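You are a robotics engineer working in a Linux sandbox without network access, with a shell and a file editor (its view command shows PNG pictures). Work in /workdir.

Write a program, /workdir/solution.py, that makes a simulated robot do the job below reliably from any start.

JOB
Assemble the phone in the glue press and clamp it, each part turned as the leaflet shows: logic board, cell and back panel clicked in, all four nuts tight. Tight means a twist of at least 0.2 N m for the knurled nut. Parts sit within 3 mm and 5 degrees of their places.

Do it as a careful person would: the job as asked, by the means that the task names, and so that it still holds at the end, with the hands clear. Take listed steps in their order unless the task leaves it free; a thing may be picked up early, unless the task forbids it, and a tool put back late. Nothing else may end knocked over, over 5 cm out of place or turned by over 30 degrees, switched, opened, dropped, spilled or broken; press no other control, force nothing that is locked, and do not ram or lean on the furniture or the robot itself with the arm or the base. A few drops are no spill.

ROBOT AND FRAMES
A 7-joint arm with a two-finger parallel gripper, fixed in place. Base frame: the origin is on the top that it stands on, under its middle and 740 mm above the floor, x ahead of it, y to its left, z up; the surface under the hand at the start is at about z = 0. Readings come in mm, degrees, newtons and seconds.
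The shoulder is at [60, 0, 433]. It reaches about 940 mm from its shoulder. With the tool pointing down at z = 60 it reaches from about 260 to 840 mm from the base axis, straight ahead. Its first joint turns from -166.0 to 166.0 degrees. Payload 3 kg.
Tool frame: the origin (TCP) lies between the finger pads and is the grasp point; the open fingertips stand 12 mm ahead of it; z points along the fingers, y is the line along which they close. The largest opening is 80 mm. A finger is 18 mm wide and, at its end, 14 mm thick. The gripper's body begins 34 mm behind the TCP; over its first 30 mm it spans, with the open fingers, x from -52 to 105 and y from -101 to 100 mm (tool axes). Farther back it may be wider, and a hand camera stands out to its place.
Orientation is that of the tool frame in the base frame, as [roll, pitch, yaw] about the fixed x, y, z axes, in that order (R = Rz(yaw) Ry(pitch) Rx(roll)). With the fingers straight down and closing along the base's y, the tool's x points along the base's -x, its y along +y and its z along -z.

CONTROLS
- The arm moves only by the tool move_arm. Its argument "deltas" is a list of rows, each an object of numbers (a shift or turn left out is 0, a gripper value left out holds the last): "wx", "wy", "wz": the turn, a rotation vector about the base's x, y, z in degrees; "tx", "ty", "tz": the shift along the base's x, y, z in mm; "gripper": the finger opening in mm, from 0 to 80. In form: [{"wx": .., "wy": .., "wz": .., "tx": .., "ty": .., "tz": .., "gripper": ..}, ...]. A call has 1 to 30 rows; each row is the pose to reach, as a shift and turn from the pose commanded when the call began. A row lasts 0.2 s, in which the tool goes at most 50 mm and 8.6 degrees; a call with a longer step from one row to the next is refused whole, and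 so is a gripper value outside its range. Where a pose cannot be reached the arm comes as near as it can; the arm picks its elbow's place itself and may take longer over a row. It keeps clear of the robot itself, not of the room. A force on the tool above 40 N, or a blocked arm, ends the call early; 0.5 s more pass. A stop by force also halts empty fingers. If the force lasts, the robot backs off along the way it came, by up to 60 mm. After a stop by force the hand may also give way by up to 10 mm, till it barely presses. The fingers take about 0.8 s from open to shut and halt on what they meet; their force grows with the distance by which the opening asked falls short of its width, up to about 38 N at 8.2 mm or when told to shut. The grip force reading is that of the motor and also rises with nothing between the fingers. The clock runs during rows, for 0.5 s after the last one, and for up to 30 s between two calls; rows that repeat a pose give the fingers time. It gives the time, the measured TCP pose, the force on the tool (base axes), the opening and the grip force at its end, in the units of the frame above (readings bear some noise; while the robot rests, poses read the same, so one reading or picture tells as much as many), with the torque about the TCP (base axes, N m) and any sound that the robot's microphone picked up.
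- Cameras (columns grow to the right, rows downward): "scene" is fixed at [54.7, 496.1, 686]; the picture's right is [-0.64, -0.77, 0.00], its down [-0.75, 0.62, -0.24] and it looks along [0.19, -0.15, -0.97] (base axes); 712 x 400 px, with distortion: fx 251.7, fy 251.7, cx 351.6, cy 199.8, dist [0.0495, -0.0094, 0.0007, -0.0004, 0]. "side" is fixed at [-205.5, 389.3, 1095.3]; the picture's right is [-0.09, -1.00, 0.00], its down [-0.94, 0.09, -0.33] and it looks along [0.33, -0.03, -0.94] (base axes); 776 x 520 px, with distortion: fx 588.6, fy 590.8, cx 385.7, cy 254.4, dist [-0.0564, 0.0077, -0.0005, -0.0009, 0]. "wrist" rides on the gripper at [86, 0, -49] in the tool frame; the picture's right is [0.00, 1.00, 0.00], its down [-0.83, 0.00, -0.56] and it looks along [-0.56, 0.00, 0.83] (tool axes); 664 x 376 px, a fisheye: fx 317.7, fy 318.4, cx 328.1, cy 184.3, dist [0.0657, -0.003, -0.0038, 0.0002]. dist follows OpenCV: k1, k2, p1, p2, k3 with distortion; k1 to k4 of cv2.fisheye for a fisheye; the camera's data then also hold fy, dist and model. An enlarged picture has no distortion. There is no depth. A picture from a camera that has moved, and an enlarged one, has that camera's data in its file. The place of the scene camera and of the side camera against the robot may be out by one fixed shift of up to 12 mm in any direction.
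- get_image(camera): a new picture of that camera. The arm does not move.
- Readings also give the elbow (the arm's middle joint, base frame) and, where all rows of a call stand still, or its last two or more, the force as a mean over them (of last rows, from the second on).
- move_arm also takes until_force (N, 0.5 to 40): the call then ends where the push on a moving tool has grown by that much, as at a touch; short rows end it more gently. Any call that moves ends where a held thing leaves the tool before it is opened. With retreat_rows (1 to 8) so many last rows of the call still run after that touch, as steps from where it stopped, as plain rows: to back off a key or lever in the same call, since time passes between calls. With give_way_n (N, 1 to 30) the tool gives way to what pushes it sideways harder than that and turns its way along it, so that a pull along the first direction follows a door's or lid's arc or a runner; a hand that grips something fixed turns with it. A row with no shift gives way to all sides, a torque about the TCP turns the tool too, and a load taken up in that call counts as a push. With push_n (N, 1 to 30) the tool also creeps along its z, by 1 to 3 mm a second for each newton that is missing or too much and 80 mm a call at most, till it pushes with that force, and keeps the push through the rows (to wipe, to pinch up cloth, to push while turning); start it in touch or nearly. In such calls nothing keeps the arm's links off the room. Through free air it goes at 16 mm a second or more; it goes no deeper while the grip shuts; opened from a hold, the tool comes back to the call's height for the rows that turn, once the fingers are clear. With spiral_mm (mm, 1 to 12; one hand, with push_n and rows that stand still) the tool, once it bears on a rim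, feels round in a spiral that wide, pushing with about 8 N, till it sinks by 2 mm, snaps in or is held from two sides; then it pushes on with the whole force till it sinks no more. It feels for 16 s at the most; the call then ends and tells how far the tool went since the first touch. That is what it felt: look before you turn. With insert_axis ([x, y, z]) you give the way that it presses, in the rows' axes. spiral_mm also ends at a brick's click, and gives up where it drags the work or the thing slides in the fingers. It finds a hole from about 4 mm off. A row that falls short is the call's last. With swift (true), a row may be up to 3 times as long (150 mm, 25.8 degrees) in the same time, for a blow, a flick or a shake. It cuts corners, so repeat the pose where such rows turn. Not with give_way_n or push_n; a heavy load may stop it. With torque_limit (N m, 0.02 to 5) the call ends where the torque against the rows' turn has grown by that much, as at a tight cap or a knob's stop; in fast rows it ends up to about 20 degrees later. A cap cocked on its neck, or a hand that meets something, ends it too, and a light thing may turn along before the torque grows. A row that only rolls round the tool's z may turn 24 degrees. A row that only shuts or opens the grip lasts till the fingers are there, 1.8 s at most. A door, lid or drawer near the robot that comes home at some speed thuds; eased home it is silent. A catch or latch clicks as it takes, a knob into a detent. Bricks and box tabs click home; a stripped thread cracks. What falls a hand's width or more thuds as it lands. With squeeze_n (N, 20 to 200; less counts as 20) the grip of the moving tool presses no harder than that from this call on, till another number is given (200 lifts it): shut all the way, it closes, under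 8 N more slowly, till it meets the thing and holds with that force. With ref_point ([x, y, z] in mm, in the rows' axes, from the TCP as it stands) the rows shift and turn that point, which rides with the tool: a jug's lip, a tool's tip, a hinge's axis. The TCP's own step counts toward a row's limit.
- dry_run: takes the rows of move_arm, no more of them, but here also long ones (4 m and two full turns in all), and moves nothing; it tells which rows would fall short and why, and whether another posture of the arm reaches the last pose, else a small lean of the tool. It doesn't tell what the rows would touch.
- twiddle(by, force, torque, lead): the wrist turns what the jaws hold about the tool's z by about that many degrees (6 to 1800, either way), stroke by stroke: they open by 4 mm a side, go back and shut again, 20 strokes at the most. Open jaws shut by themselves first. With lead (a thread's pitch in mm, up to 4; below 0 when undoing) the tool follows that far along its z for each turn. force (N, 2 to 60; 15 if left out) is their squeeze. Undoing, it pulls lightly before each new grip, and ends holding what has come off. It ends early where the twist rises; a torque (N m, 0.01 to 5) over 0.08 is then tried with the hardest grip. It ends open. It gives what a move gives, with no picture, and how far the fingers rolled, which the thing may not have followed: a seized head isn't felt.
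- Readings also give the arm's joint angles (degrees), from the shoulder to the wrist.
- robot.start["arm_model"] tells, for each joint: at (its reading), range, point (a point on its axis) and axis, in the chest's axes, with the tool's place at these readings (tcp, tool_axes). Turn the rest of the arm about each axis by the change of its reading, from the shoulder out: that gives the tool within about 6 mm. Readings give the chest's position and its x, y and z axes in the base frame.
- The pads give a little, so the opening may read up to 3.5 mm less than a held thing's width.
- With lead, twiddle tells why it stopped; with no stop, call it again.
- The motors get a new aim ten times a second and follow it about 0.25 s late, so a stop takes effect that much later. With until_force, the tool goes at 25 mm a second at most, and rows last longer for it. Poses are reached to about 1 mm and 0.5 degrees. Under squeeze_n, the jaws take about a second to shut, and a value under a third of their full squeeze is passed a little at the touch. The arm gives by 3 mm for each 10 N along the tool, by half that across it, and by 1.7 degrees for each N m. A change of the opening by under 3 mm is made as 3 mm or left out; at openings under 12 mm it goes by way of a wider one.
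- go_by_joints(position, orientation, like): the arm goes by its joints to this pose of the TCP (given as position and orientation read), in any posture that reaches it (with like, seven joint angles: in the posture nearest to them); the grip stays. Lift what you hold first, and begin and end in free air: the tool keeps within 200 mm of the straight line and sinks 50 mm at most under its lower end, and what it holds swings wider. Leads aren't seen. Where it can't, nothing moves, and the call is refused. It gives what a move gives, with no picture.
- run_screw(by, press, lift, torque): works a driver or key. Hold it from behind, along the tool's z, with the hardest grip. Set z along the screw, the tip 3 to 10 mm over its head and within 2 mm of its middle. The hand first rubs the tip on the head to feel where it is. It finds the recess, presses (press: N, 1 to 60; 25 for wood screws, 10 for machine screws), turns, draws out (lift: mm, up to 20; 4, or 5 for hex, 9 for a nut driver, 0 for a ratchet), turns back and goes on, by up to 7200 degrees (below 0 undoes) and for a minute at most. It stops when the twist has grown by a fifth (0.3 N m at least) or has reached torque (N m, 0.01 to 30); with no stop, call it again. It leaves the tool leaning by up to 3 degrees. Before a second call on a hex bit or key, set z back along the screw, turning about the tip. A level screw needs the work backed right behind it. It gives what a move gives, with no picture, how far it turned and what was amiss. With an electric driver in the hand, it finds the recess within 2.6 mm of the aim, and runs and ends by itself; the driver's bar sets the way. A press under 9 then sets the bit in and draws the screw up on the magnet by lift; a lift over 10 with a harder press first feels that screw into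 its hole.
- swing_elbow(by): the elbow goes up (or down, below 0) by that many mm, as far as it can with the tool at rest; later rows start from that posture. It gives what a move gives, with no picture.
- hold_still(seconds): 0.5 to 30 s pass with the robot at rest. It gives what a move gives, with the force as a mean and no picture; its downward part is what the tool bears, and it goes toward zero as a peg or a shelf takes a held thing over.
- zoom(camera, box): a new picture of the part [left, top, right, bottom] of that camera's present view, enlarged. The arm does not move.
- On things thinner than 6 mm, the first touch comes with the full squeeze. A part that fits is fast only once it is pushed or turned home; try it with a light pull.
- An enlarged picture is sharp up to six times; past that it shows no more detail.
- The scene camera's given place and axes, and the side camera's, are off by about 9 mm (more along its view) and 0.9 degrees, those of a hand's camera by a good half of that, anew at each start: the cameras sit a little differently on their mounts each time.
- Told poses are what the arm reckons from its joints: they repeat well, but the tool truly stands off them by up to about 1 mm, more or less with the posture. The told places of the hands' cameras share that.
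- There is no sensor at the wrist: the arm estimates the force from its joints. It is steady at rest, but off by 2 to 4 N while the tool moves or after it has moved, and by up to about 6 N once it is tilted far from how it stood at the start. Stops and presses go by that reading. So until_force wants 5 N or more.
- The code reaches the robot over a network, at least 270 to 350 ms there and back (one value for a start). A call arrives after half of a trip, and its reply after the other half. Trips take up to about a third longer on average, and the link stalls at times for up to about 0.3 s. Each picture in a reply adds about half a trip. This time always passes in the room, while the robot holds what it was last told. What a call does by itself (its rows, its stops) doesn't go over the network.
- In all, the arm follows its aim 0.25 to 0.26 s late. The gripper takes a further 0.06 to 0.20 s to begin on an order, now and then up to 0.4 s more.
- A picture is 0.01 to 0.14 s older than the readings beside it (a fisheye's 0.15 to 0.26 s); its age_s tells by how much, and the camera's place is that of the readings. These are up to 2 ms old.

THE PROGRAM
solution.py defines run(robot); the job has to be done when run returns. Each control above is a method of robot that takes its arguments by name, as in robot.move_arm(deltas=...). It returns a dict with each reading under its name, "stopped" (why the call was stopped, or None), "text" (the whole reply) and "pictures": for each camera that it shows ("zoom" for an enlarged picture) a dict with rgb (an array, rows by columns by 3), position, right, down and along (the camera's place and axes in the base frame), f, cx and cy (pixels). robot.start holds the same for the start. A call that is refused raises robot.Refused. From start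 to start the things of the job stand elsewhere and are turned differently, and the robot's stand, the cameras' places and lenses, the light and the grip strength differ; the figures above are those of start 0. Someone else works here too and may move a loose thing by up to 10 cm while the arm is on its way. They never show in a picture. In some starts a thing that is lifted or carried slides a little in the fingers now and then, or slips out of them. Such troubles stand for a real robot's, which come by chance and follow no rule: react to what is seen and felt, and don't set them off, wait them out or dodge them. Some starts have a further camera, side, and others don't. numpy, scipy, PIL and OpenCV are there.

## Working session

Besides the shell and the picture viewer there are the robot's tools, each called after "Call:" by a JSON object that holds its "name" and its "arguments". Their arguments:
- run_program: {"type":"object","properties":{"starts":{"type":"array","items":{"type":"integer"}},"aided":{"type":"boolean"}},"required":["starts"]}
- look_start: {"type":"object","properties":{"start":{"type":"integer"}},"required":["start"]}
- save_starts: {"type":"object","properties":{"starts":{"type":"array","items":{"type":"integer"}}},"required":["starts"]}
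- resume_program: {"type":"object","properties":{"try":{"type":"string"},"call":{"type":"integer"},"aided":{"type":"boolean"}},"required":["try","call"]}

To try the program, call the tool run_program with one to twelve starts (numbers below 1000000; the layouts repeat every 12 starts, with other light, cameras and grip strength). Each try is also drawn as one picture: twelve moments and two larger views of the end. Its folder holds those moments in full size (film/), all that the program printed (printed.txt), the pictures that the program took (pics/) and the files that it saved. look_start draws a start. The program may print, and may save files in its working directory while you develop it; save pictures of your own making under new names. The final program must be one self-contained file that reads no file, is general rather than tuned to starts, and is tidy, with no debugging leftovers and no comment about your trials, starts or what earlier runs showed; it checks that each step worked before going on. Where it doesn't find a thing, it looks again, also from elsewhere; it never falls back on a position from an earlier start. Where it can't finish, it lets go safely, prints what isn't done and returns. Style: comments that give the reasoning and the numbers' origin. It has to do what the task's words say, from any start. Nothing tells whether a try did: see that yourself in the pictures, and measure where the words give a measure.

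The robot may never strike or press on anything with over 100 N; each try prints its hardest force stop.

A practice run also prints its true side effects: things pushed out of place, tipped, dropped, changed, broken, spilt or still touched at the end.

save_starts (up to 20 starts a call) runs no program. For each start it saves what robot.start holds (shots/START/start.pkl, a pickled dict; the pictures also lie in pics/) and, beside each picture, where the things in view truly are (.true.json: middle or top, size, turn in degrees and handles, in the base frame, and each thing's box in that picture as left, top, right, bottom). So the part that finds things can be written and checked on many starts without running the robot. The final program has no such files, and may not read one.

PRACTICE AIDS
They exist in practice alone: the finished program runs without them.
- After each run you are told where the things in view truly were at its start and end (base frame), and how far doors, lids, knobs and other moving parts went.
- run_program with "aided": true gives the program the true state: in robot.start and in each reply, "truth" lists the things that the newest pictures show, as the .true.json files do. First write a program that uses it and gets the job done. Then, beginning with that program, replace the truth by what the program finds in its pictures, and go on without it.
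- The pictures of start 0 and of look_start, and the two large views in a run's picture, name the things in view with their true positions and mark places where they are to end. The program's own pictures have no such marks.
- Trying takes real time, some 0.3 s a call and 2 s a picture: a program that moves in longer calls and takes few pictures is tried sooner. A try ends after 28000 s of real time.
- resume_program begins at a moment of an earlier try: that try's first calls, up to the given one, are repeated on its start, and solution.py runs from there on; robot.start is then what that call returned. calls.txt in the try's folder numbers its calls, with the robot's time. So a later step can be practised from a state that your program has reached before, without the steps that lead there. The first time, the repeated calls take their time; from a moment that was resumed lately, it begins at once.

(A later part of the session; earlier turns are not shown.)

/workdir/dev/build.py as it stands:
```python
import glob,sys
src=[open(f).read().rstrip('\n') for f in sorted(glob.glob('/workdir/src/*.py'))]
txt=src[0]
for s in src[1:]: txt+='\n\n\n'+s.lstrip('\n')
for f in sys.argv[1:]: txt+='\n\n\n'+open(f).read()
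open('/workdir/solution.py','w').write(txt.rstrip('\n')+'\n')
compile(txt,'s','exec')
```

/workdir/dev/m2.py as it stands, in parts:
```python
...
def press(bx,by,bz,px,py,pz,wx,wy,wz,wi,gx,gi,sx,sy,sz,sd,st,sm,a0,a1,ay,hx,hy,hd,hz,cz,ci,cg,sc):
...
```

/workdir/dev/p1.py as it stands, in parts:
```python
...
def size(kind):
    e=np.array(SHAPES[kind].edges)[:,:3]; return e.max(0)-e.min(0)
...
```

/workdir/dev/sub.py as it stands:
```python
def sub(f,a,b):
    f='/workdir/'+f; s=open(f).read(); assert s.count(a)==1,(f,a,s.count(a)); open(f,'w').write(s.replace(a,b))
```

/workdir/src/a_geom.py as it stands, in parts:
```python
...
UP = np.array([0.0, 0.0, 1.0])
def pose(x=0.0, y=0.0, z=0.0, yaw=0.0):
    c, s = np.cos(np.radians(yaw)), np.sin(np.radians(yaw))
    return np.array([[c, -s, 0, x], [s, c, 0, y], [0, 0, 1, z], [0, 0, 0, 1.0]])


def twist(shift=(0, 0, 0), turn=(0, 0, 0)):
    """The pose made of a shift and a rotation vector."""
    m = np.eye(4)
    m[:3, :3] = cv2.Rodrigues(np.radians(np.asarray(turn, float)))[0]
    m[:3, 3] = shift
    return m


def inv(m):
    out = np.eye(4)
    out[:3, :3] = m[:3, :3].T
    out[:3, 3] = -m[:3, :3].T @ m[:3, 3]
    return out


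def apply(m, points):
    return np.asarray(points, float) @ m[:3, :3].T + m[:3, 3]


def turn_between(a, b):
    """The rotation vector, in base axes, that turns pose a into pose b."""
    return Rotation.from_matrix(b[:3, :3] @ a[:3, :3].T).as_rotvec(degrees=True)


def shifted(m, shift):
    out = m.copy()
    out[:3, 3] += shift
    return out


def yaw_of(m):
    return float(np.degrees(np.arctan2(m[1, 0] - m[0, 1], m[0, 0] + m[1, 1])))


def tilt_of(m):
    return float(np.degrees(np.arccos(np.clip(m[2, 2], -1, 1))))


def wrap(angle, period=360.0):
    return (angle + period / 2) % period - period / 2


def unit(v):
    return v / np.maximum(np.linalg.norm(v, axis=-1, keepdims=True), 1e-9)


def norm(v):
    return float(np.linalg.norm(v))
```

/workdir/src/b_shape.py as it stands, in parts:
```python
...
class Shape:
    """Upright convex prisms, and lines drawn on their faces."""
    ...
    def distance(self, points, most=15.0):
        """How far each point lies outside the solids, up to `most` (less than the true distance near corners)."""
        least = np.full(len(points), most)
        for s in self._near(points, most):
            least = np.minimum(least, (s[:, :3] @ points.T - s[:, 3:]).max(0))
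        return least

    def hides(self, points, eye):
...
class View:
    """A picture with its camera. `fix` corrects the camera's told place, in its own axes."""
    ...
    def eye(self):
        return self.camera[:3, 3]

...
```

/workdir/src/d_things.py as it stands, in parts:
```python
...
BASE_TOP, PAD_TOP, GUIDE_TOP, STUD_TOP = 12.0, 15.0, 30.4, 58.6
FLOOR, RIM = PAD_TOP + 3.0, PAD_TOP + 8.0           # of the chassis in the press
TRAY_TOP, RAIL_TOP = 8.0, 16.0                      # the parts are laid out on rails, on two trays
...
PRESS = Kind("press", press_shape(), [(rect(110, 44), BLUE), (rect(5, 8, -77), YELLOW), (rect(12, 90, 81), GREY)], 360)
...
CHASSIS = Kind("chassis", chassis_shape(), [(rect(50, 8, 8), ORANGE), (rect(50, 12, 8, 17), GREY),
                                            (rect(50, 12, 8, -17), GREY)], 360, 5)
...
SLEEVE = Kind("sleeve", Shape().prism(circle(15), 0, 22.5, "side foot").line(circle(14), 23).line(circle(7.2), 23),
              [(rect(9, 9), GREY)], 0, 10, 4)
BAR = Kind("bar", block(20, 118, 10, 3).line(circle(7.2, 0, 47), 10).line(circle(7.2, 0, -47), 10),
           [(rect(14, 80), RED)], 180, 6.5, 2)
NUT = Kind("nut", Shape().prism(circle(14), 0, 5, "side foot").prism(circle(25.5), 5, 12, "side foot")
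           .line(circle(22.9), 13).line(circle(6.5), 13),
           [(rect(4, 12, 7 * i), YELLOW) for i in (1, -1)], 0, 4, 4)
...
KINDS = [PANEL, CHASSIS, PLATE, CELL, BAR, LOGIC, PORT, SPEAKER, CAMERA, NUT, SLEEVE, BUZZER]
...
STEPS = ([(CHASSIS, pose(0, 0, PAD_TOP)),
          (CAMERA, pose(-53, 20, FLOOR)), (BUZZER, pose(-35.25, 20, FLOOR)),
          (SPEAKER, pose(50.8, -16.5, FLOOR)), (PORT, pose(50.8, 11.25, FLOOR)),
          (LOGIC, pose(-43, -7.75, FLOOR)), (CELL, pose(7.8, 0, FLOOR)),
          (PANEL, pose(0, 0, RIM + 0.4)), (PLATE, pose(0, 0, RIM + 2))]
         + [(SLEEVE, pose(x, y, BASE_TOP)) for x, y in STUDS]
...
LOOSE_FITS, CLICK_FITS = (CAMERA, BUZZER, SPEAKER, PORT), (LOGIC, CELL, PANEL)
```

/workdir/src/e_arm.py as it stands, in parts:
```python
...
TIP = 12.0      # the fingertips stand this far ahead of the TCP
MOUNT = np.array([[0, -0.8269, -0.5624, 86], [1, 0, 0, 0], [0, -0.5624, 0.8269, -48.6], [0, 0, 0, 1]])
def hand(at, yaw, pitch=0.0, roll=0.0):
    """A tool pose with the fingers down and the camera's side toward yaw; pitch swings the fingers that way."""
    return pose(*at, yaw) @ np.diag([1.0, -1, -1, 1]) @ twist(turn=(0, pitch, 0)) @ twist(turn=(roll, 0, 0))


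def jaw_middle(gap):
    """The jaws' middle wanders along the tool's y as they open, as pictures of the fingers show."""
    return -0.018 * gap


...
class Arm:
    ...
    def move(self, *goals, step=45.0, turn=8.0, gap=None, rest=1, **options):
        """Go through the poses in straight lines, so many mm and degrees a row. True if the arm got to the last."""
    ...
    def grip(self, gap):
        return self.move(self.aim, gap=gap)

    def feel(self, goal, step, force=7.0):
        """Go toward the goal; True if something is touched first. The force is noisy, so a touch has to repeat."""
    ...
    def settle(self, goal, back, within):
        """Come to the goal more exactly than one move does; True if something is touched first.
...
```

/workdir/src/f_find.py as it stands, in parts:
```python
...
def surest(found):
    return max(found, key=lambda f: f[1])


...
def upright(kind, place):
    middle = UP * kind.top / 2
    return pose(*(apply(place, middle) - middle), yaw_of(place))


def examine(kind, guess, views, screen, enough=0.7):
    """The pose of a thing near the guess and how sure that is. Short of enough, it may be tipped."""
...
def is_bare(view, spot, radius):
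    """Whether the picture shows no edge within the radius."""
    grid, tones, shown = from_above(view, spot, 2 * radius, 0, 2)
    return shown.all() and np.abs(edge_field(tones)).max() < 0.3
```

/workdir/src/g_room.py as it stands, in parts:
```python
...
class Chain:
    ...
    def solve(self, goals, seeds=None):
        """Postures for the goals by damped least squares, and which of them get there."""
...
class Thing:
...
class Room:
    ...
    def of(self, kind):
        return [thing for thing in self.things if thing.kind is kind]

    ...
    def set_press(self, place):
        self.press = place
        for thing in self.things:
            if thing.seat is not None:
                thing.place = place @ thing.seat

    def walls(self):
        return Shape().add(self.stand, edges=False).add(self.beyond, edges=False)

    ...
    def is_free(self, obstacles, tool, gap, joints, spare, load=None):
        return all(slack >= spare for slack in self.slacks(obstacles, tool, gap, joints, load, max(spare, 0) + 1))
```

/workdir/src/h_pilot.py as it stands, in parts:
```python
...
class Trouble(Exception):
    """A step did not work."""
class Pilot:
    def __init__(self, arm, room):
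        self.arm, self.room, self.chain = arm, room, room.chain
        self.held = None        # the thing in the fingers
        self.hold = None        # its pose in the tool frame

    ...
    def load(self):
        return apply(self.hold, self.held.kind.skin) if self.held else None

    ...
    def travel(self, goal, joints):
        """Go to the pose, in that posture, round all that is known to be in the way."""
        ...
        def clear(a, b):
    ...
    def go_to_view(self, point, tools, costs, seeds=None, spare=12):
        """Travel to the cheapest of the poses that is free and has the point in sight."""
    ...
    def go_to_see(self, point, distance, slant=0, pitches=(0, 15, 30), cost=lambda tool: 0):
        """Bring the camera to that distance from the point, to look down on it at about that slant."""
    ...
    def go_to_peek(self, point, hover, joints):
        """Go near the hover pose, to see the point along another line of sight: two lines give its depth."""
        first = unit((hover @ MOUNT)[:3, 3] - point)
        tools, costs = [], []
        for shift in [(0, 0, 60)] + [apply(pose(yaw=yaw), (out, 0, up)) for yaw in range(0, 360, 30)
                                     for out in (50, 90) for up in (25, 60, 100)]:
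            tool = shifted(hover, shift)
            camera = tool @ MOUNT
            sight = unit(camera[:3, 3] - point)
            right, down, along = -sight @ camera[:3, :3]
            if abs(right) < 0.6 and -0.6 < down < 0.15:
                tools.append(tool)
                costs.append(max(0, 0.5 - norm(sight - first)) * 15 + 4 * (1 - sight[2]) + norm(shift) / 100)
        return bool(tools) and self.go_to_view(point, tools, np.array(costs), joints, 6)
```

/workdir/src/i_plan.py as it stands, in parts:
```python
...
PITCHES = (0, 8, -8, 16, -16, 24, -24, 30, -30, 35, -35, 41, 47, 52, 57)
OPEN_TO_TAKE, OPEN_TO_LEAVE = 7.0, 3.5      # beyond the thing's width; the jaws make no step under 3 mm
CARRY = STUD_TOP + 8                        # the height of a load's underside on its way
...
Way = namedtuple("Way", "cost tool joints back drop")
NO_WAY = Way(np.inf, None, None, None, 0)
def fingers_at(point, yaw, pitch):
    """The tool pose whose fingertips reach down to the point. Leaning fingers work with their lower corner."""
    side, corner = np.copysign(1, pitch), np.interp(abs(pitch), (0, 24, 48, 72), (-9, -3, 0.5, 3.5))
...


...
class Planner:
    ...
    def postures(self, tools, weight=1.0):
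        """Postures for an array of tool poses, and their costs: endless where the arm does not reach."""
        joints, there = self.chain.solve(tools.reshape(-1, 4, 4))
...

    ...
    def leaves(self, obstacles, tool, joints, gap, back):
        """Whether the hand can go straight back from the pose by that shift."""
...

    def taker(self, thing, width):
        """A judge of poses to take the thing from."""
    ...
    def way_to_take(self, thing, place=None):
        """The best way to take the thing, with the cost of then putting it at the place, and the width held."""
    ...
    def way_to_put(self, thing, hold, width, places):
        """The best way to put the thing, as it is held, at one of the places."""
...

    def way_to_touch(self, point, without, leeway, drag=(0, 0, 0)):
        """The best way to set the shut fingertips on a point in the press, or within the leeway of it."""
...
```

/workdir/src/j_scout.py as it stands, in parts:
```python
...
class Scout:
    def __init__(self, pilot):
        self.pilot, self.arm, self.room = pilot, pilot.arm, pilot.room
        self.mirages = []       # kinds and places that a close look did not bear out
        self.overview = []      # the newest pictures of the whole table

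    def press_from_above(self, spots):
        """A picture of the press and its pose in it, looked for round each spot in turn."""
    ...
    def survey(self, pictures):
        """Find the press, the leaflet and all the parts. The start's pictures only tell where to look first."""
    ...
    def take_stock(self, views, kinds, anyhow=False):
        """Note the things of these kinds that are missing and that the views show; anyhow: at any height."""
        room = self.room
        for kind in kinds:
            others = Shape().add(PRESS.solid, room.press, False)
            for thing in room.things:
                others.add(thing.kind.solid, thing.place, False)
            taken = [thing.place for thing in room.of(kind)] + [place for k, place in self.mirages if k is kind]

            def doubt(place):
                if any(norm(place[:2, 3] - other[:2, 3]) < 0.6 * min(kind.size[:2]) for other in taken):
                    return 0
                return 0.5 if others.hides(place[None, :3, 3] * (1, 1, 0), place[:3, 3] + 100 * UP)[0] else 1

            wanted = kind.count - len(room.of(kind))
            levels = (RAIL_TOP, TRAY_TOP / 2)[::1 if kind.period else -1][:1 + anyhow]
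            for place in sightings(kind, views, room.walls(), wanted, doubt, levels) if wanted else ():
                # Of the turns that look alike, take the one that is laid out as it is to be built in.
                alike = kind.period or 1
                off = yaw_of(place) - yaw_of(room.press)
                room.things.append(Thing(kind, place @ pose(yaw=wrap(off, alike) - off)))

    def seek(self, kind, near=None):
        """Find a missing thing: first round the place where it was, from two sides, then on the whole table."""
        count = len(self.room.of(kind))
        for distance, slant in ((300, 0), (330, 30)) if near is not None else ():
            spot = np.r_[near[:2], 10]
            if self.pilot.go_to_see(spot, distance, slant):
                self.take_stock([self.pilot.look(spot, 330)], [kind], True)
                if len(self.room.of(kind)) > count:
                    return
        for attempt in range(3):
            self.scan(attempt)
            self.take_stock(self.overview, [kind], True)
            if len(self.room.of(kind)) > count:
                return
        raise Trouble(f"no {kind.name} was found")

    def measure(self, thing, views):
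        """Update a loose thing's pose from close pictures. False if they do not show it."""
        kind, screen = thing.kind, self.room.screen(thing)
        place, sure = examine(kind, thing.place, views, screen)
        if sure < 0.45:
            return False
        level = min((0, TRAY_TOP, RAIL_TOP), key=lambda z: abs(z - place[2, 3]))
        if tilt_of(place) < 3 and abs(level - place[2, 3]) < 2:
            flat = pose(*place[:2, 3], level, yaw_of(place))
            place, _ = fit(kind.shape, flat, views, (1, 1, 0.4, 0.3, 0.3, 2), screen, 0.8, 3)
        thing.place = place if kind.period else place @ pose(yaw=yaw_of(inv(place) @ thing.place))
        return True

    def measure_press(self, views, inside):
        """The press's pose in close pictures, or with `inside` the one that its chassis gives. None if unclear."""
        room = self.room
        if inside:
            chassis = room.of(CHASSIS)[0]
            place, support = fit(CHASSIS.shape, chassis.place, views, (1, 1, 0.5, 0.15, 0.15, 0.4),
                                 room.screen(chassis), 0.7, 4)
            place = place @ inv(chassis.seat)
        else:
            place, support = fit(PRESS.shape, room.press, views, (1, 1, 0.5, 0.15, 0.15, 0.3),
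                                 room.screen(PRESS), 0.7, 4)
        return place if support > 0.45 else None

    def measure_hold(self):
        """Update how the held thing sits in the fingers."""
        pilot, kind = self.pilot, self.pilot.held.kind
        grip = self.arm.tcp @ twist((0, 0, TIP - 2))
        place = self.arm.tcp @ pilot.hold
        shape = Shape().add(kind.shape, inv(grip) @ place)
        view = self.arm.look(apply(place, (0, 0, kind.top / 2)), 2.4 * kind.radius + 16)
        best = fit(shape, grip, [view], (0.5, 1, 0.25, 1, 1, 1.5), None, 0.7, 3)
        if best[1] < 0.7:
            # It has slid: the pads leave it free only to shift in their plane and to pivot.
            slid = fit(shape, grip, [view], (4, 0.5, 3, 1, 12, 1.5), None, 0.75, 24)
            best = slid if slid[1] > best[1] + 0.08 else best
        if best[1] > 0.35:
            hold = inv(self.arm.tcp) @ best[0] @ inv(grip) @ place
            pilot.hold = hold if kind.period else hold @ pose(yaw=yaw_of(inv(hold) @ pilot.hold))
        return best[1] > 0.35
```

```bash
cd /workdir && python3 - <<'E'
exec(open('/workdir/dev/sub.py').read())
f='src/j_scout.py'
s=open(f).read(); a=s.index('    def measure(self'); b=s.index('    def measure_hold')
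s=s[:a]+'''    def measure(self, thing, views):
        """Update a loose thing's pose from close pictures. False if they, or the newest, do not show it."""
        kind, screen = thing.kind, self.room.screen(thing)
        place, sure = examine(kind, thing.place, views, screen)
        if tilt_of(place) < 3:
            level = min((0, TRAY_TOP, RAIL_TOP), key=lambda z: abs(z - place[2, 3]))
            flat = judge(kind, pose(*place[:2, 3], level, yaw_of(place)), views, screen, (2, 2, 0.4, 0.3, 0.3, 2), 4)
            place, sure = flat if flat[1] > sure - 0.08 else (place, sure)
        if sure < 0.45 or fit(kind.shape, place, views[-1:], (0.3,) * 6, screen, tries=1)[1] < 0.35:
            return False
        thing.place = place if kind.period else place @ pose(yaw=yaw_of(inv(place) @ thing.place))
        return True

    def measure_press(self, views, inside):
        """Update the press's pose from close pictures, with `inside` by the chassis in it. False if unclear."""
        room = self.room
        chassis = room.of(CHASSIS)[0] if inside else None
        shape, seat = (CHASSIS.shape, chassis.seat) if inside else (PRESS.shape, np.eye(4))
        place, support = fit(shape, room.press @ seat, views, (1, 1, 0.5, 0.1, 0.1, 0.4),
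                             room.screen(chassis or PRESS), 0.7, 4)
        if support > 0.45:
            room.set_press(pose(*(place @ inv(seat))[:3, 3], yaw_of(place)))
        return support > 0.45

    def find_press_again(self):
        _, place = self.press_from_above([self.room.press[:3, 3]], self.room.press)
        self.room.set_press(pose(*place[:2, 3], self.room.press[2, 3], yaw_of(place)))

'''+s[b:]
open(f,'w').write(s)
sub(f,"[self.room.press[:3, 3]], self.room.press)","[self.room.press[:3, 3]])")
sub(f,'''            taken = [thing.place for thing in room.of(kind)] + [place for k, place in self.mirages if k is kind]

            def doubt(place):
                if any(norm(place[:2, 3] - other[:2, 3]) < 0.6 * min(kind.size[:2]) for other in taken):
                    return 0
                return 0.5 if others.hides(place[None, :3, 3] * (1, 1, 0), place[:3, 3] + 100 * UP)[0] else 1
''','''
            def doubt(place):
                known, refuted = (sum(norm(place[:2, 3] - thing.place[:2, 3]) < 0.6 * min(kind.size[:2])
                                      for thing in things if thing.kind is kind) for things in (room.things, self.mirages))
                on_another = others.hides(place[None, :3, 3] * (1, 1, 0), place[:3, 3] + 100 * UP)[0]
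                return 0 if known else 0.6 ** (refuted + on_another)
''')
sub(f,"# kinds and places that a close look did not bear out","# things that a close look did not bear out")
sub(f,"        self.overview = []      #","        self.last_seen = None   # where a missing thing was\n        self.overview = []      #")
sub(f,'''    def seek(self, kind, near=None):
        """Find a missing thing: first round the place where it was, from two sides, then on the whole table."""
        count = len(self.room.of(kind))
''','''    def miss(self, thing):
        self.room.things.remove(thing)
        self.last_seen = thing.place[:3, 3]

    def seek(self, kind):
        """Find a missing thing: first round the place where it was, from two sides, then on the whole table."""
        count, near, self.last_seen = len(self.room.of(kind)), self.last_seen, None
''')
f='src/i_plan.py'
s=open(f).read()
s+='''
    def way_to_turn(self, nut):
        """The best stroke for turning a nut clockwise: the way to its start, and the poses along it."""
        obstacles, gap = self.room.obstacles(), NUT.size[0] + OPEN_TO_TAKE
        # At this height the pads have the nut's rim all the way down the thread.
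        point, best = nut.place[:3, 3] + UP, (NO_WAY, [])
        for pitch in PITCHES[:11]:
            tools = np.array([fingers_at(point, -7.5 * k, pitch) for k in range(48)])
            tools = tools @ twist((0, -jaw_middle(NUT.size[0]), 0))
            joints, costs = self.postures(tools, 2)
            if costs.min() + 2 > best[0].cost:
                continue
            costs += [0 if np.isfinite(cost) and self.room.is_free(obstacles, tool, gap, q, 2) else np.inf
                      for tool, q, cost in zip(tools, joints, costs)]
            for first in range(48):
                for steps in (22, 16, 12, 8, 5):        # under half a turn: a row's turn counts from the call's start
                    run = (first + np.arange(steps + 1)) % 48
                    cost = costs[run].mean() + 44 / steps
                    if (cost < best[0].cost and np.abs(np.diff(joints[run], axis=0)).max() < 15
                            and self.leaves(obstacles, tools[first], joints[first], gap, 30 * UP)):
                        best = Way(cost, tools[first], joints[first], 30 * UP, 0), tools[run]
        return best
'''
open(f,'w').write(s)
f='src/h_pilot.py'
sub(f,"norm(shift) / 100)","norm(shift) / 100)")
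sub(f,"        return bool(tools) and self.go_to_view(point, tools, np.array(costs), joints, 6)","        # A little chance in the choice gets a second look out of a glare.\n        return bool(tools) and self.go_to_view(point, tools, costs + self.dice.random(len(costs)) / 2, joints, 6)")
sub(f,"        self.held = None ","        self.dice = np.random.default_rng(0)\n        self.held = None ")
E
cat > src/k_hands.py <<'E'
# ----------------------------------------------------------------------------
# Taking, putting, pressing and turning.
# ----------------------------------------------------------------------------


def differ(a, b, mm, degrees):
    return norm(a[:3, 3] - b[:3, 3]) > mm or norm(turn_between(a, b)) > degrees


def tips_height(tool):
    return apply(tool, [(-9, 0, TIP), (9, 0, TIP)])[:, 2].min()


class Hands:
    def __init__(self, scout):
        self.scout, self.pilot, self.arm, self.room = scout, scout.pilot, scout.arm, scout.room
        self.planner = Planner(self.room)
        self.width = 0.0        # of the held thing between the pads

    def hover(self, way):
        if way.tool is None:
            raise Trouble("the hand has no room there")
        goal = shifted(way.tool, way.back)
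        if not self.pilot.travel(goal, self.room.chain.solve([goal], way.joints)[0][0]):
            raise Trouble("no free route was found")

    def peek(self, way, point, field):
        """A list with a picture from beside the way's hover pose, if there is room for one."""
        there = self.pilot.go_to_peek(point, shifted(way.tool, way.back), way.joints)
        return [self.pilot.look(point, field)] if there else []

    def holds(self):
        return abs(self.arm.gap - (self.width - 1)) < 2.5       # the pads give by about 1 mm

    def check_hold(self):
        if not self.holds():
            raise Trouble("it is no longer in the fingers")

    def take(self, thing, place):
        """Pick the thing up; if it can be done, in such a way that it can be put at the place."""
        arm, scout, field = self.arm, self.scout, 2.4 * thing.kind.radius + 40
        for _ in range(5):
            way, self.width = self.planner.way_to_take(thing, place)
            if way.tool is None:
                way, self.width = self.planner.way_to_take(thing)
            planned, views = thing.place, []
            if way.tool is None:
                for slant in (0, 30):
                    if self.pilot.go_to_see(thing.middle, 200, slant):
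                        views.append(self.pilot.look(thing.middle, field))
            else:
                arm.grip(self.width + OPEN_TO_TAKE)
                views = self.peek(way, thing.middle, field)
                if scout.measure(thing, views) and differ(planned, thing.place, 5, 8):
                    continue
                self.hover(way)
                views.append(self.pilot.look(thing.middle, field))
            if not (scout.measure(thing, views) or scout.measure(thing, views[-1:])):
                scout.mirages.append(thing)
                scout.miss(thing)
                raise Trouble("it is not where it was seen")
            if way.tool is not None and not differ(planned, thing.place, 6, 10):
                way = self.planner.taker(thing, self.width)(0, thing.place @ inv(planned) @ way.tool, way.joints)
                if way.tool is not None:
                    return self.grasp(thing, way)
        raise Trouble("no way was found to take it")

    def grasp(self, thing, way):
        arm, back = self.arm, unit(way.back)
        arm.move(shifted(way.tool, 30 * back), step=15, rest=0)
        if not arm.feel(shifted(way.tool, 5 * back), 4):
            arm.settle(way.tool, back, 0.6)
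        if norm(arm.tcp[:3, 3] - way.tool[:3, 3]) > 2:
            arm.move(shifted(way.tool, way.back), step=10)
            raise Trouble("the fingers met something beside it")
        arm.grip(0)
        if not self.holds():
            arm.grip(self.width + OPEN_TO_TAKE)
            arm.move(shifted(way.tool, way.back), step=10)
            raise Trouble("the fingers did not shut on it")
        self.pilot.held, self.pilot.hold = thing, inv(arm.tcp) @ thing.place
        arm.move(shifted(arm.aim, way.back), step=10)
        self.check_hold()

    def release(self, way, place, seat=None):
        thing, self.pilot.held = self.pilot.held, None
        thing.place, thing.seat = place, seat
        self.arm.grip(self.width + OPEN_TO_LEAVE)
        self.arm.move(shifted(self.arm.aim, way.back), step=10)

    def put(self, seat):
        """Put the held thing in its seat. False if that can't be done the way it is held."""
        arm, pilot, room, thing = self.arm, self.pilot, self.room, self.pilot.held
        inside = seat[2, 3] == FLOOR
        mouth = RIM if inside else STUD_TOP if thing.kind in (SLEEVE, BAR, NUT) else GUIDE_TOP
        views, jams = [], 0
        for _ in range(8):
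            self.check_hold()
            way = self.planner.way_to_put(thing, pilot.hold, self.width, [room.press @ seat])
            if way.tool is None:
                return False
            spot, hold = apply(room.press, seat[:3, 3] * (0.7, 0.7, 1)), pilot.hold
            planned = inv(room.press) @ way.tool @ hold
            views = views or self.peek(way, spot, 170)
            self.hover(way)
            self.check_hold()
            if not self.scout.measure_hold():
                return False
            if differ(hold, pilot.hold, 3, 5):
                continue
            if not self.scout.measure_press(views + [pilot.look(spot, 170)], inside):
                self.scout.find_press_again()
                views = []
                continue
            # After a jam, aim a little aside, by turns to all sides.
            tool = shifted(room.press @ planned @ inv(pilot.hold), pose(yaw=137 * jams)[:3, 0] * 0.3 * max(0, jams - 1))
            above = max(0, mouth + 1.5 - seat[2, 3] - way.drop)
            if not arm.feel(shifted(tool, UP * (above + 3)), 5) and not arm.settle(shifted(tool, UP * above), UP, 0.3):
                if above:
                    arm.feel(shifted(arm.aim, -UP * (above + (not way.drop))), 2)
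            self.check_hold()
            if arm.tcp[2, 3] - tool[2, 3] < 3:      # a part that clicks rests 1.4 mm high till then
                self.release(way, room.press @ seat, seat)
                return True
            jams += 1
            arm.move(shifted(tool, way.back), step=10)
        raise Trouble("it does not go into its seat")

    def set_aside(self):
        """Put the held thing down on a bare spot where the hand has room on all sides."""
        thing = self.pilot.held
        for spot in self.scout.bare_spots(thing):
            way = self.planner.way_to_put(thing, self.pilot.hold, self.width,
                                          [pose(*spot, yaw) for yaw in self.easy_yaws(thing, spot)])
            if way.tool is not None:
                self.hover(way)
                # The spot may be on a tray.
                self.arm.feel(shifted(way.tool, UP * (TRAY_TOP + 4)), 5)
                self.arm.feel(shifted(way.tool, -UP * 2), 1.5)
                self.check_hold()
                return self.release(way, upright(thing.kind, self.arm.tcp @ self.pilot.hold))
        raise Trouble("no bare spot was found to put it down")

    def easy_yaws(self, thing, spot):
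        """Turns at which a thing on the spot faces the arm about as the press does."""
        bearings = [np.degrees(np.arctan2(*(p[:2] - self.room.chain.shoulder[:2])[::-1]))
                    for p in (spot, self.room.press[:3, 3])]
        yaw = yaw_of(self.room.press) + bearings[0] - bearings[1]
        return [yaw + turn for turn in ((0, 30, -30, 60, -60, 90, -90) if thing.kind.period else (0,))]

    def inspect(self, thing, views):
        """How the thing lies against its seat, as a pose in the press's axes. One that is far off counts as loose."""
        kind, seat, screen = thing.kind, self.room.press @ thing.seat, self.room.screen(thing)
        place, sure = judge(kind, seat, views, screen, (1.5, 1.5, 0.7, 2, 2, 3), 4)
        if sure < 0.45 and len(views) > 1:
            place, sure = surest([(place, sure), examine(kind, seat, views, screen)])
        off = inv(seat) @ place
        near = norm(off[:2, 3]) < 7 and tilt_of(off) < 40 and abs(wrap(yaw_of(off), kind.period or 1)) < 20
        return off if sure > 0.4 and near else None

    def look_into_press(self, thing):
        """Inspect the thing from two sides."""
        field, views = max(90, 2.4 * thing.kind.radius + 30), []
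        for slant in (15, 30):
            last = self.arm.tcp
            if self.pilot.go_to_see(thing.middle, 170, slant, cost=lambda tool: norm(turn_between(tool, last)) / 20 + (
                    4 * (unit(views[0].eye - thing.middle) @ unit((tool @ MOUNT)[:3, 3] - thing.middle) > 0.93)
                    if views else 0)):
                views.append(self.pilot.look(thing.middle, field))
        self.scout.measure_press(views, thing.seat[2, 3] == FLOOR)
        off = self.inspect(thing, views)
        if off is None:
            self.scout.miss(thing)
            raise Trouble("it does not lie in its seat")
        return off

    def touch(self, thing, height, drag=np.zeros(3)):
        """Set the shut fingertips on the thing, which is to be that high in the press. Gives the way there."""
        point = apply(self.room.press, (*thing.seat[:2, 3], height))
        leeway = np.minimum(thing.kind.size[:2] / 2 + 2, 10) * (thing.kind in LOOSE_FITS) + 2
        way = self.planner.way_to_touch(point, None if thing.kind is CHASSIS else thing, leeway, drag)
        self.arm.grip(0)
        self.hover(way)
        if not self.arm.feel(shifted(way.tool, 5 * UP), 5):
            self.arm.feel(shifted(way.tool, -6 * UP), 1)
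        return way

    def lift_off(self, way):
        self.arm.move(shifted(way.tool, way.back), step=15)

    def stands_proud(self, thing):
        """Whether the fingertips find the thing higher than it would be in its seat."""
        top = FLOOR if thing.kind is CHASSIS else max(RIM, thing.seat[2, 3] + thing.kind.top)
        way = self.touch(thing, top + 2)
        proud = tips_height(self.arm.tcp) - self.room.press[2, 3] - top
        self.lift_off(way)
        if thing.kind is CHASSIS and abs(proud) < 2:
            self.scout.tie_heights(proud)
            return False
        return proud > (0.8 if thing.kind in LOOSE_FITS else 1.5)       # a rib is 2.3 mm high

    def clicks(self, thing):
        """Press the thing home, no harder than it takes. True if it clicked."""
        arm, snaps = self.arm, self.arm.snaps
        way = self.touch(thing, thing.seat[2, 3] + thing.kind.top - 0.3)
        for force in (12, 19, 27, 35):
            if arm.snaps == snaps:
                # The arm gives by 0.3 mm for each newton.
                arm.move(shifted(arm.aim, -UP * (0.3 * force + 5)), step=0.7, until_force=force)
        self.lift_off(way)
        return arm.snaps > snaps

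    def rub(self, thing, off, count):
        """Drag a thing that rests on a rib or a wall toward its seat, so that it falls in."""
        toward = -off[:3, 3] * (1, 1, 0)
        # If the pictures' way has failed twice, try all round.
        drag = self.room.press[:3, :3] @ (unit(toward) * (norm(toward) + 1) if count % 3 < 2 and norm(toward) > 0.3
                                          else 2 * pose(yaw=137 * count)[:3, 0])
        top = FLOOR if thing.kind is CHASSIS else max(RIM, thing.seat[2, 3] + thing.kind.top)
        way = self.touch(thing, top + 2, drag)
        self.arm.move(self.arm.aim, self.arm.aim, shifted(self.arm.aim, drag), step=0.5, rest=2, push_n=4)
        self.lift_off(way)

    def make_fast(self, thing):
        """See that the thing lies in its seat, and press it home if it is one that clicks."""
        kind = thing.kind
        off = self.inspect(thing, [self.pilot.look(thing.middle, 2.4 * kind.radius + 30)])
        for count in range(9):
            if off is None or count:
                off = self.look_into_press(thing)
            if kind in (SLEEVE, BAR, NUT):      # threaded on its stud, it can be nowhere else
                return
            if count:
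                self.rub(thing, off, count - 1)
            if self.clicks(thing) if kind in CLICK_FITS else not self.stands_proud(thing):
                return
        raise Trouble("it does not go home")

    def tighten(self, nut):
        """Turn the nut down, stroke by stroke, till two grips in a row meet the twist."""
        arm, gap = self.arm, NUT.size[0] + OPEN_TO_TAKE
        way, stroke = self.planner.way_to_turn(nut)
        arm.grip(gap)
        self.hover(way)
        if arm.feel(way.tool, 4):
            raise Trouble("the fingers met something beside the nut")
        turned, stops, self.width = 0.0, 0, NUT.size[0]
        while stops < 2:
            if turned > 12 * 360:
                raise Trouble("the nut turns without getting tight")
            arm.grip(0)
            self.check_hold()
            # The thread's pitch is 1 mm. The limit is well over the 0.2 N m asked, since the reading is noisy.
            free = arm.move(*(shifted(tool, -UP * k * 7.5 / 360) for k, tool in enumerate(stroke) if k),
                            torque_limit=0.33)
            angle = norm(turn_between(way.tool, arm.tcp))
            turned += angle
            stops = 0 if free else stops + 1 if angle < 40 or not stops else 1
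            arm.grip(gap)
            arm.move(*stroke[:max(1, int(angle / 7.5))][::-1])
        self.lift_off(way)
        return turned
E
cat >> src/j_scout.py <<'E'

    def tie_heights(self, rise):
        """The fingertips found the press that much higher than the pictures did: so is the camera, then."""
        self.arm.fix = twist(MOUNT[2, :3] * -rise) @ self.arm.fix
        self.room.set_press(shifted(self.room.press, UP * rise))

    def bare_spots(self, thing):
        """Spots to put the thing down on: among the parts, so on the table, and shown bare by a new picture."""
        room, radius = self.room, thing.kind.radius + 22
        spots = apply(room.press, np.dstack(np.meshgrid(np.arange(-480, 481, 20), np.arange(-260, 201, 20), [0]))
                      .reshape(-1, 3))
        reach = np.linalg.norm(spots[:, :2] - room.chain.shoulder[:2], axis=1)
        space = np.minimum(room.screen(thing).distance(spots + 15 * UP, 200) - radius,
                           room.walls().distance(spots + 70 * UP, 200) - radius - 70)
        costs = np.abs(reach - 480) / 100 - np.minimum(space, 40) / 30
        for k in np.argsort(costs):
            if space[k] > 0 and 300 < reach[k] < 720 and any(is_bare(view, spots[k], radius) for view in self.overview):
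                if self.pilot.go_to_see(spots[k], 300) and is_bare(self.pilot.look(spots[k], 3 * radius), spots[k], radius):
                    yield spots[k]
                space[np.linalg.norm(spots - spots[k], axis=1) < 50] = 0
E
cat > src/l_job.py <<'E'
# ----------------------------------------------------------------------------
# The job.
# ----------------------------------------------------------------------------


class Job:
    def __init__(self, robot):
        self.arm, self.room = Arm(robot), Room(robot.start)
        self.pilot = Pilot(self.arm, self.room)
        self.scout = Scout(self.pilot)
        self.hands = Hands(self.scout)
        self.to_do = ([(f"{kind.name} in its place", self.build_in, kind, seat) for kind, seat in STEPS]
                      + [("nut tight", self.tighten, seat) for kind, seat in STEPS if kind is NUT])

    def seated(self, seat):
        return next((thing for thing in self.room.things if thing.seat is seat), None)

    def build_in(self, kind, seat):
        room, hands = self.room, self.hands
        while not self.seated(seat):
            if not self.pilot.held:
                if len(room.of(kind)) < kind.count:
                    self.scout.seek(kind)
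                loose = [thing for thing in room.of(kind) if thing.seat is None]
                if len(loose) > 1:
                    loose.sort(key=lambda thing: hands.planner.way_to_take(thing, room.press @ seat)[0].cost)
                hands.take(loose[0], room.press @ seat)
            if not hands.put(seat):
                hands.set_aside()
                raise Trouble("it has to be taken another way")
        hands.make_fast(self.seated(seat))

    def tighten(self, seat):
        self.hands.tighten(self.seated(seat))

    def recover(self):
        """Get clear after a step has failed, and note a load that is gone."""
        arm, pilot = self.arm, self.pilot
        if pilot.held and not self.hands.holds():
            thing, pilot.held = pilot.held, None
            thing.place = arm.tcp @ pilot.hold
            self.scout.miss(thing)
        if not pilot.held and arm.gap > 3:
            arm.grip(min(80, arm.gap + OPEN_TO_LEAVE))
        arm.feel(shifted(arm.tcp, UP * max(0, CARRY + 30 - arm.tcp[2, 3])), 5, 15)

    def work(self):
        while self.to_do:
            name, step, *details = self.to_do[0]
            for attempt in range(10):
                try:
                    step(*details)
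                    break
                except (Trouble, self.arm.robot.Refused) as trouble:
                    print(f"{name}: {trouble}")
                    self.recover()
            else:
                raise Trouble(f"gave up on: {name}")
            self.to_do.pop(0)

    def finish(self):
        """Let go of what is held, and take the hand up and away."""
        if self.pilot.held:
            self.hands.set_aside()
        self.arm.move(shifted(self.arm.aim, UP * max(0, 180 - self.arm.aim[2, 3])), step=25)


def run(robot):
    job = Job(robot)
    try:
        # The leaflet is 270 mm high, and the hand may start beside it.
        job.arm.move(shifted(job.arm.aim, UP * max(0, 380 - job.arm.aim[2, 3])))
        job.scout.survey(robot.start["pictures"].values())
        job.work()
    except (Trouble, robot.Refused) as trouble:
        print(trouble)
    try:
        job.finish()
    except (Trouble, robot.Refused) as trouble:
        print(trouble)
    print("Not done: " + ", ".join(step[0] for step in job.to_do) if job.to_do else "Done.")
E
cat > dev/hook.py <<'E'
# ---- development hook: logging, checkpoints ----
import pickle,time,os,functools,traceback,glob
np.set_printoptions(precision=2,suppress=True,linewidth=200)
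def sh(T): return np.r_[T[:3,3],Rotation.from_matrix(T[:3,:3]).as_euler('xyz',degrees=True)]
class G: n=0; t=0; log=None; depth=0; job=None; views=0; truth=[]; t0=time.time(); last=None
def L(*a): G.log.write(f'{G.n:4d} {G.t:6.0f} '+' '*G.depth+' '.join(f'{x:.2f}' if isinstance(x,(float,np.floating)) else str(x) for x in a)+'\n'); G.log.flush()
class Spy:
    def __init__(s,r): s.r=r; s.start=r.start; s.Refused=r.Refused
    def __getattr__(s,k):
        def f(**kw):
            try: x=getattr(s.r,k)(**kw)
            except s.r.Refused as e: L('!REFUSED',k,str(e)[:200]); raise
            G.n+=1; G.t=x.get('time',G.t); G.last=x
            if x.get('truth'): G.truth=x['truth']
            odd=[l[:110] for l in x['text'].split('\n') if l.startswith('heard') or 'out of reach' in l]
            st=x.get('stopped')
            if st or odd:
                calm=st and ('as much as was asked' in st or 'torque grew' in st)
                L('.' if calm and not odd else '!',k,(st or '')[:25 if calm else 150] if not calm else st[-22:],odd or '',np.array(x['position']),np.array(x['ft_force']),'gap',x['finger_gap'])
            return x
        return f
def trace(cls,name,pre=None,post=None):
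    old=getattr(cls,name)
    @functools.wraps(old)
    def new(*a,**k):
        if pre: L(name,*pre(*a,**k))
        G.depth+=bool(pre); t=time.process_time()
        try: r=old(*a,**k)
        except Exception as e:
            G.depth-=bool(pre); L('!',name,'raised',repr(e)); raise
        G.depth-=bool(pre)
        if post: L(name,'->',*post(r,*a,**k),f'[{time.process_time()-t:.0f}s]' if time.process_time()-t>4 else '')
        return r
    setattr(cls,name,new)
_look=Arm.look
def look(s,point,field):
    v=_look(s,point,field); v.no=G.n
    d={k:x for k,x in v.__dict__.items() if k not in('_tones','hand','rgb')}; d.update(solids=v.hand.solids,boxes=v.hand.boxes,tcp=s.tcp,truth=G.truth)
    os.makedirs('views',exist_ok=True); pickle.dump(d,open(f'views/{G.n}.pkl','wb')); cv2.imwrite(f'views/{G.n}.png',v.rgb[:,:,::-1],[cv2.IMWRITE_PNG_COMPRESSION,1])
    return v
Arm.look=look
FITS=[]
_fit=fit
def fit(shape,guess,views,spread,screen=None,enough=.8,tries=8):
    r=_fit(shape,guess,views,spread,screen,enough,tries); FITS.append(r); return r
_judge=judge
def judge(*a):
    r=_judge(*a); SURE.append(r[1]); return r
SURE=[]
def sup(): s=[round(f[1],2) for f in FITS[-3:]]; n=len(FITS); FITS.clear(); u=max(SURE,default=0); SURE.clear(); return f'sup{s}/{n} sure {u:.2f}'
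def wy(w): return 'NONE' if w.tool is None else f'cost {w.cost:.1f} lean {180-tilt_of(w.tool):.0f} drop {w.drop:.1f} q {np.round(w.joints).astype(int)}'
def nos(V): return [v.no for v in V]
trace(Planner,'way_to_take',None,lambda r,s,t,p=None:(wy(r[0]),'w',r[1],'' if r[0].tool is None else sh(inv(t.place)@r[0].tool).round()))
trace(Planner,'way_to_put',None,lambda r,*a:(wy(r),))
trace(Planner,'way_to_touch',None,lambda r,s,p,*a:(wy(r),'' if r.tool is None else sh(inv(s.room.press)@r.tool).round(1)))
trace(Planner,'way_to_turn',None,lambda r,*a:(wy(r[0]),len(r[1])))
trace(Scout,'measure',None,lambda r,s,t,V:(r,nos(V),sh(t.place),sup()))
trace(Scout,'measure_press',None,lambda r,s,V,i:(r,nos(V),sh(s.room.press)[[0,1,2,5]],sup()))
trace(Scout,'calibrate_camera',None,lambda r,s:(sh(s.arm.fix),sh(s.room.press),sup()))
trace(Scout,'take_stock',None,lambda r,s,V,k,*a:(nos(V),[(t.kind.name[:4],*sh(t.place)[[0,1,2,5]].round().astype(int).tolist(),int(tilt_of(t.place))) for t in s.room.things if t.kind in k],sup()))
trace(Scout,'tie_heights',None,lambda r,s,x:(x,))
trace(Scout,'seek',lambda s,k:(k.name,s.last_seen))
trace(Scout,'find_press_again',lambda s:())
_mh=Scout.measure_hold
def mh(s):
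    h=s.pilot.hold; r=_mh(s); L('measure_hold ->',r,[G.n],sh(inv(h)@s.pilot.hold),sup()); return r
Scout.measure_hold=mh
trace(Arm,'settle',None,lambda r,s,g,b,w:(r,s.tcp[:3,3]-g[:3,3],turn_between(g,s.tcp)))
trace(Hands,'take',lambda s,t,p:(t.kind.name,))
trace(Hands,'grasp',None,lambda r,s,*a:('gap',s.arm.gap,s.width))
trace(Hands,'put',lambda s,seat:())
trace(Hands,'set_aside',lambda s:())
trace(Hands,'release',lambda s,w,p,seat=None:(sh(inv(p)@s.arm.tcp@s.pilot.hold),))
trace(Hands,'inspect',None,lambda r,s,t,V:(nos(V),None if r is None else sh(r),sup()))
trace(Hands,'touch',None,lambda r,s,t,*a:(tips_height(s.arm.tcp)-s.room.press[2,3],))
trace(Hands,'stands_proud',None,lambda r,*a:(r,))
trace(Hands,'clicks',None,lambda r,*a:(r,))
trace(Hands,'rub',lambda s,t,o,c:(c,))
trace(Hands,'tighten',lambda s,n:(),lambda r,*a:(r,))
KN={k.name:k for k in KINDS}
def save_state(j):
    seats=[s for k,s in STEPS]
    st=dict(n=G.n,fix=j.arm.fix,aim=j.arm.aim,press=j.room.press,beyond=j.room.beyond.__dict__,left=len(j.to_do),overview=nos(j.scout.overview),dir=getattr(G,'dir',os.getcwd()),
      things=[(t.kind.name,t.place,next((i for i,s in enumerate(seats) if s is t.seat),None)) for t in j.room.things])
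    pickle.dump(st,open(f'state{G.n}.pkl','wb'))
def load_view(d,no):
    x=pickle.load(open(f'{d}/views/{no}.pkl','rb')); v=View.__new__(View); v.__dict__.update(x); v._tones={}; v.hand=Shape(); v.hand.solids=x['solids']; v.hand.boxes=x['boxes']
    v.rgb=cv2.imread(f'{d}/views/{no}.png')[:,:,::-1].copy(); return v
def load_state(j,st):
    j.arm.fix=st['fix']; j.room.press=st['press']; j.room.beyond.__dict__.update(st['beyond']); j.to_do=j.to_do[len(j.to_do)-st['left']:]; j.arm.aim=st['aim']
    for n,p,i in st['things']:
        t=Thing(KN[n],p); t.seat=None if i is None else STEPS[i][1]; j.room.things.append(t)
    j.scout.overview=[load_view(st['dir'],no) for no in st['overview']]; G.dir=st['dir']
STOP_AT=0
class Todo(list):
    def pop(s,k):
        r=list.pop(s,k); save_state(G.job); L('== done',r[0],f'real {time.time()-G.t0:.0f} cpu {time.process_time():.0f}')
        if len(s)<=STOP_AT: s.clear()
        return r
_work=Job.work
def work(j):
    G.job=j; j.to_do=Todo(j.to_do); save_state(j); L('== start',f'real {time.time()-G.t0:.0f} cpu {time.process_time():.0f}'); _work(j)
Job.work=work
_run=run
def run(robot):
    G.log=open('log.txt','w'); spy=Spy(robot)
    try:
        if 'pictures' in robot.start and 'wrist' in robot.start['pictures'] and robot.start['time']==0: return _run(spy)
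        d,n=open('/workdir/dev/resume.txt').read().split(); st=pickle.load(open(f'/workdir/runs/{d}/state{n}.pkl','rb')); G.n=int(n)
        s0=pickle.load(open(f"/workdir/shots/{int(d.split('start')[1])%12}/start.pkl",'rb'))
        spy.start=dict(s0,**{k:v for k,v in robot.start.items() if k!='pictures'}); spy.start['pictures']=spy.get_image(camera='wrist')['pictures']
        j=Job(spy); load_state(j,st); j.work(); j.finish()
    except Exception:
        L(traceback.format_exc()); print(traceback.format_exc()[-600:])
E
python3 dev/build.py dev/hook.py
```

```text
(no output)
```

Call:
{"name": "run_program", "arguments": {"starts": [11,10], "aided": true}}

```text
start 11: the program ran to its end; ended at 1149 s after 618 calls; force stops 2, the hardest at 40 N; side effects: gp nut3 is still touched; picture: runs/020_start11/film.png
truly, at the start (base frame, mm): phone chassis middle [608.0, 250.0, 20.0], turned -135.0 degrees; rear camera middle [530.0, 385.0, 18.0], turned -135.0 degrees; buzzer motor middle [488.0, 342.0, 18.0], turned -135.0 degrees; ringer speaker middle [569.0, 346.0, 18.0], turned -135.0 degrees; port board middle [530.0, 300.0, 18.0], turned -135.0 degrees; pressure plate middle [383.0, -114.0, 21.0], turned -135.0 degrees; clamp bar middle [324.0, 2.0, 21.0], turned -135.0 degrees; clamp bar middle [274.0, -48.0, 21.0], turned -135.0 degrees; stop sleeve middle [313.0, 144.0, 12.0], turned -78.0 degrees; stop sleeve middle [404.0, -166.0, 12.0], turned 12.0 degrees; stop sleeve middle [523.0, 3.0, 12.0], turned 21.0 degrees; stop sleeve middle [315.0, 60.0, 20.0], turned -103.0 degrees; logic board middle [583.0, 431.0, 18.0], turned -135.0 degrees; pouch cell middle [643.0, 477.0, 18.0], turned -135.0 degrees; back panel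 middle [721.0, 363.0, 17.0], turned -135.0 degrees; knurled nut middle [276.0, -290.0, 8.0], turned -54.0 degrees
truly, at the end (base frame, mm): phone chassis middle [447.0, 120.0, 19.0], turned -135.0 degrees; rear camera middle [498.0, 143.0, 21.0], turned -135.0 degrees; buzzer motor middle [485.0, 131.0, 20.0], turned -135.0 degrees; ringer speaker middle [399.0, 95.0, 20.0], turned -135.0 degrees; port board middle [419.0, 76.0, 20.0], turned -135.0 degrees; pressure plate middle [446.0, 121.0, 30.0], turned -135.0 degrees; clamp bar middle [473.0, 147.0, 40.0], turned -135.0 degrees; clamp bar middle [420.0, 93.0, 40.0], turned -135.0 degrees; stop sleeve middle [506.0, 114.0, 24.0], turned 32.0 degrees; stop sleeve middle [439.0, 180.0, 24.0], turned 2.0 degrees; stop sleeve middle [385.0, 126.0, 24.0], turned 51.0 degrees; stop sleeve middle [453.0, 59.0, 24.0], turned -152.0 degrees; logic board middle [472.0, 156.0, 20.0], turned -135.0 degrees; pouch cell middle [441.0, 114.0, 20.0], turned -135.0 degrees; back panel middle [447.0, 120.0, 24.0], turned -135.0 degrees; knurled nut middle [276.0, -290.0, 8.0], turned -54.0 degrees
port board in its place: the fingers did not shut on it
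nut in its place: no way was found to take it
nut in its place: no free route was found
nut in its place: no free route was found
nut in its place: no free route was found
nut in its place: no free route was found
nut in its place: no free route was found
nut in its place: no free route was found
nut in its place: no free route was found
nut in its place: no free route was found
nut in its place: no free route was found
gave up on: nut in its place
no bare spot was found to put it down
Not done: nut in its place, nut in its place, nut in its place, nut in its place, nut tight, nut tight, nut tight, nut tight

start 10: the program ran to its end; ended at 2053 s after 925 calls; force stops 0; side effects: none; picture: runs/020_start10/film.png
truly, at the start (base frame, mm): phone chassis middle [646.0, -262.0, 20.0], turned 177.0 degrees; rear camera middle [692.0, -114.0, 18.0], turned 177.0 degrees; buzzer motor middle [633.0, -112.0, 18.0], turned 177.0 degrees; ringer speaker middle [690.0, -169.0, 18.0], turned 177.0 degrees; port board middle [630.0, -171.0, 18.0], turned 177.0 degrees; pressure plate middle [200.0, -338.0, 21.0], turned 178.0 degrees; clamp bar middle [244.0, -216.0, 21.0], turned 178.0 degrees; clamp bar middle [174.0, -214.0, 21.0], turned 178.0 degrees; stop sleeve middle [342.0, -329.0, 12.0], turned 112.0 degrees; stop sleeve middle [337.0, -286.0, 12.0], turned 37.0 degrees; stop sleeve middle [379.0, -377.0, 12.0], turned 62.0 degrees; stop sleeve middle [133.0, -195.0, 20.0], turned 44.0 degrees; logic board middle [762.0, -123.0, 18.0], turned 177.0 degrees; pouch cell middle [837.0, -136.0, 18.0], turned 177.0 degrees; back panel middle [805.0, -270.0, 17.0], turned 177.0 degrees; knurled nut middle [295.0, -81.0, 7.0], turned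 -39.0 degrees
truly, at the end (base frame, mm): phone chassis middle [450.0, -232.0, 19.0], turned 180.0 degrees; rear camera middle [503.0, -251.0, 20.0], turned 180.0 degrees; buzzer motor middle [486.0, -251.0, 20.0], turned 180.0 degrees; ringer speaker middle [400.0, -215.0, 20.0], turned -179.0 degrees; port board middle [400.0, -243.0, 20.0], turned -179.0 degrees; pressure plate middle [450.0, -231.0, 30.0], turned 180.0 degrees; clamp bar middle [488.0, -231.0, 40.0], turned 180.0 degrees; clamp bar middle [411.0, -231.0, 40.0], turned -180.0 degrees; stop sleeve middle [412.0, -185.0, 24.0], turned -29.0 degrees; stop sleeve middle [489.0, -184.0, 24.0], turned 137.0 degrees; stop sleeve middle [488.0, -278.0, 24.0], turned 33.0 degrees; stop sleeve middle [412.0, -279.0, 24.0], turned 33.0 degrees; logic board middle [493.0, -224.0, 20.0], turned 180.0 degrees; pouch cell middle [443.0, -232.0, 20.0], turned -180.0 degrees; back panel middle [450.0, -232.0, 24.0], turned 180.0 degrees; knurled nut middle [412.0, -278.0, 52.0], turned -88.0 degrees
nut in its place: the fingers did not shut on it
nut in its place: it is not where it was seen
Done.
```

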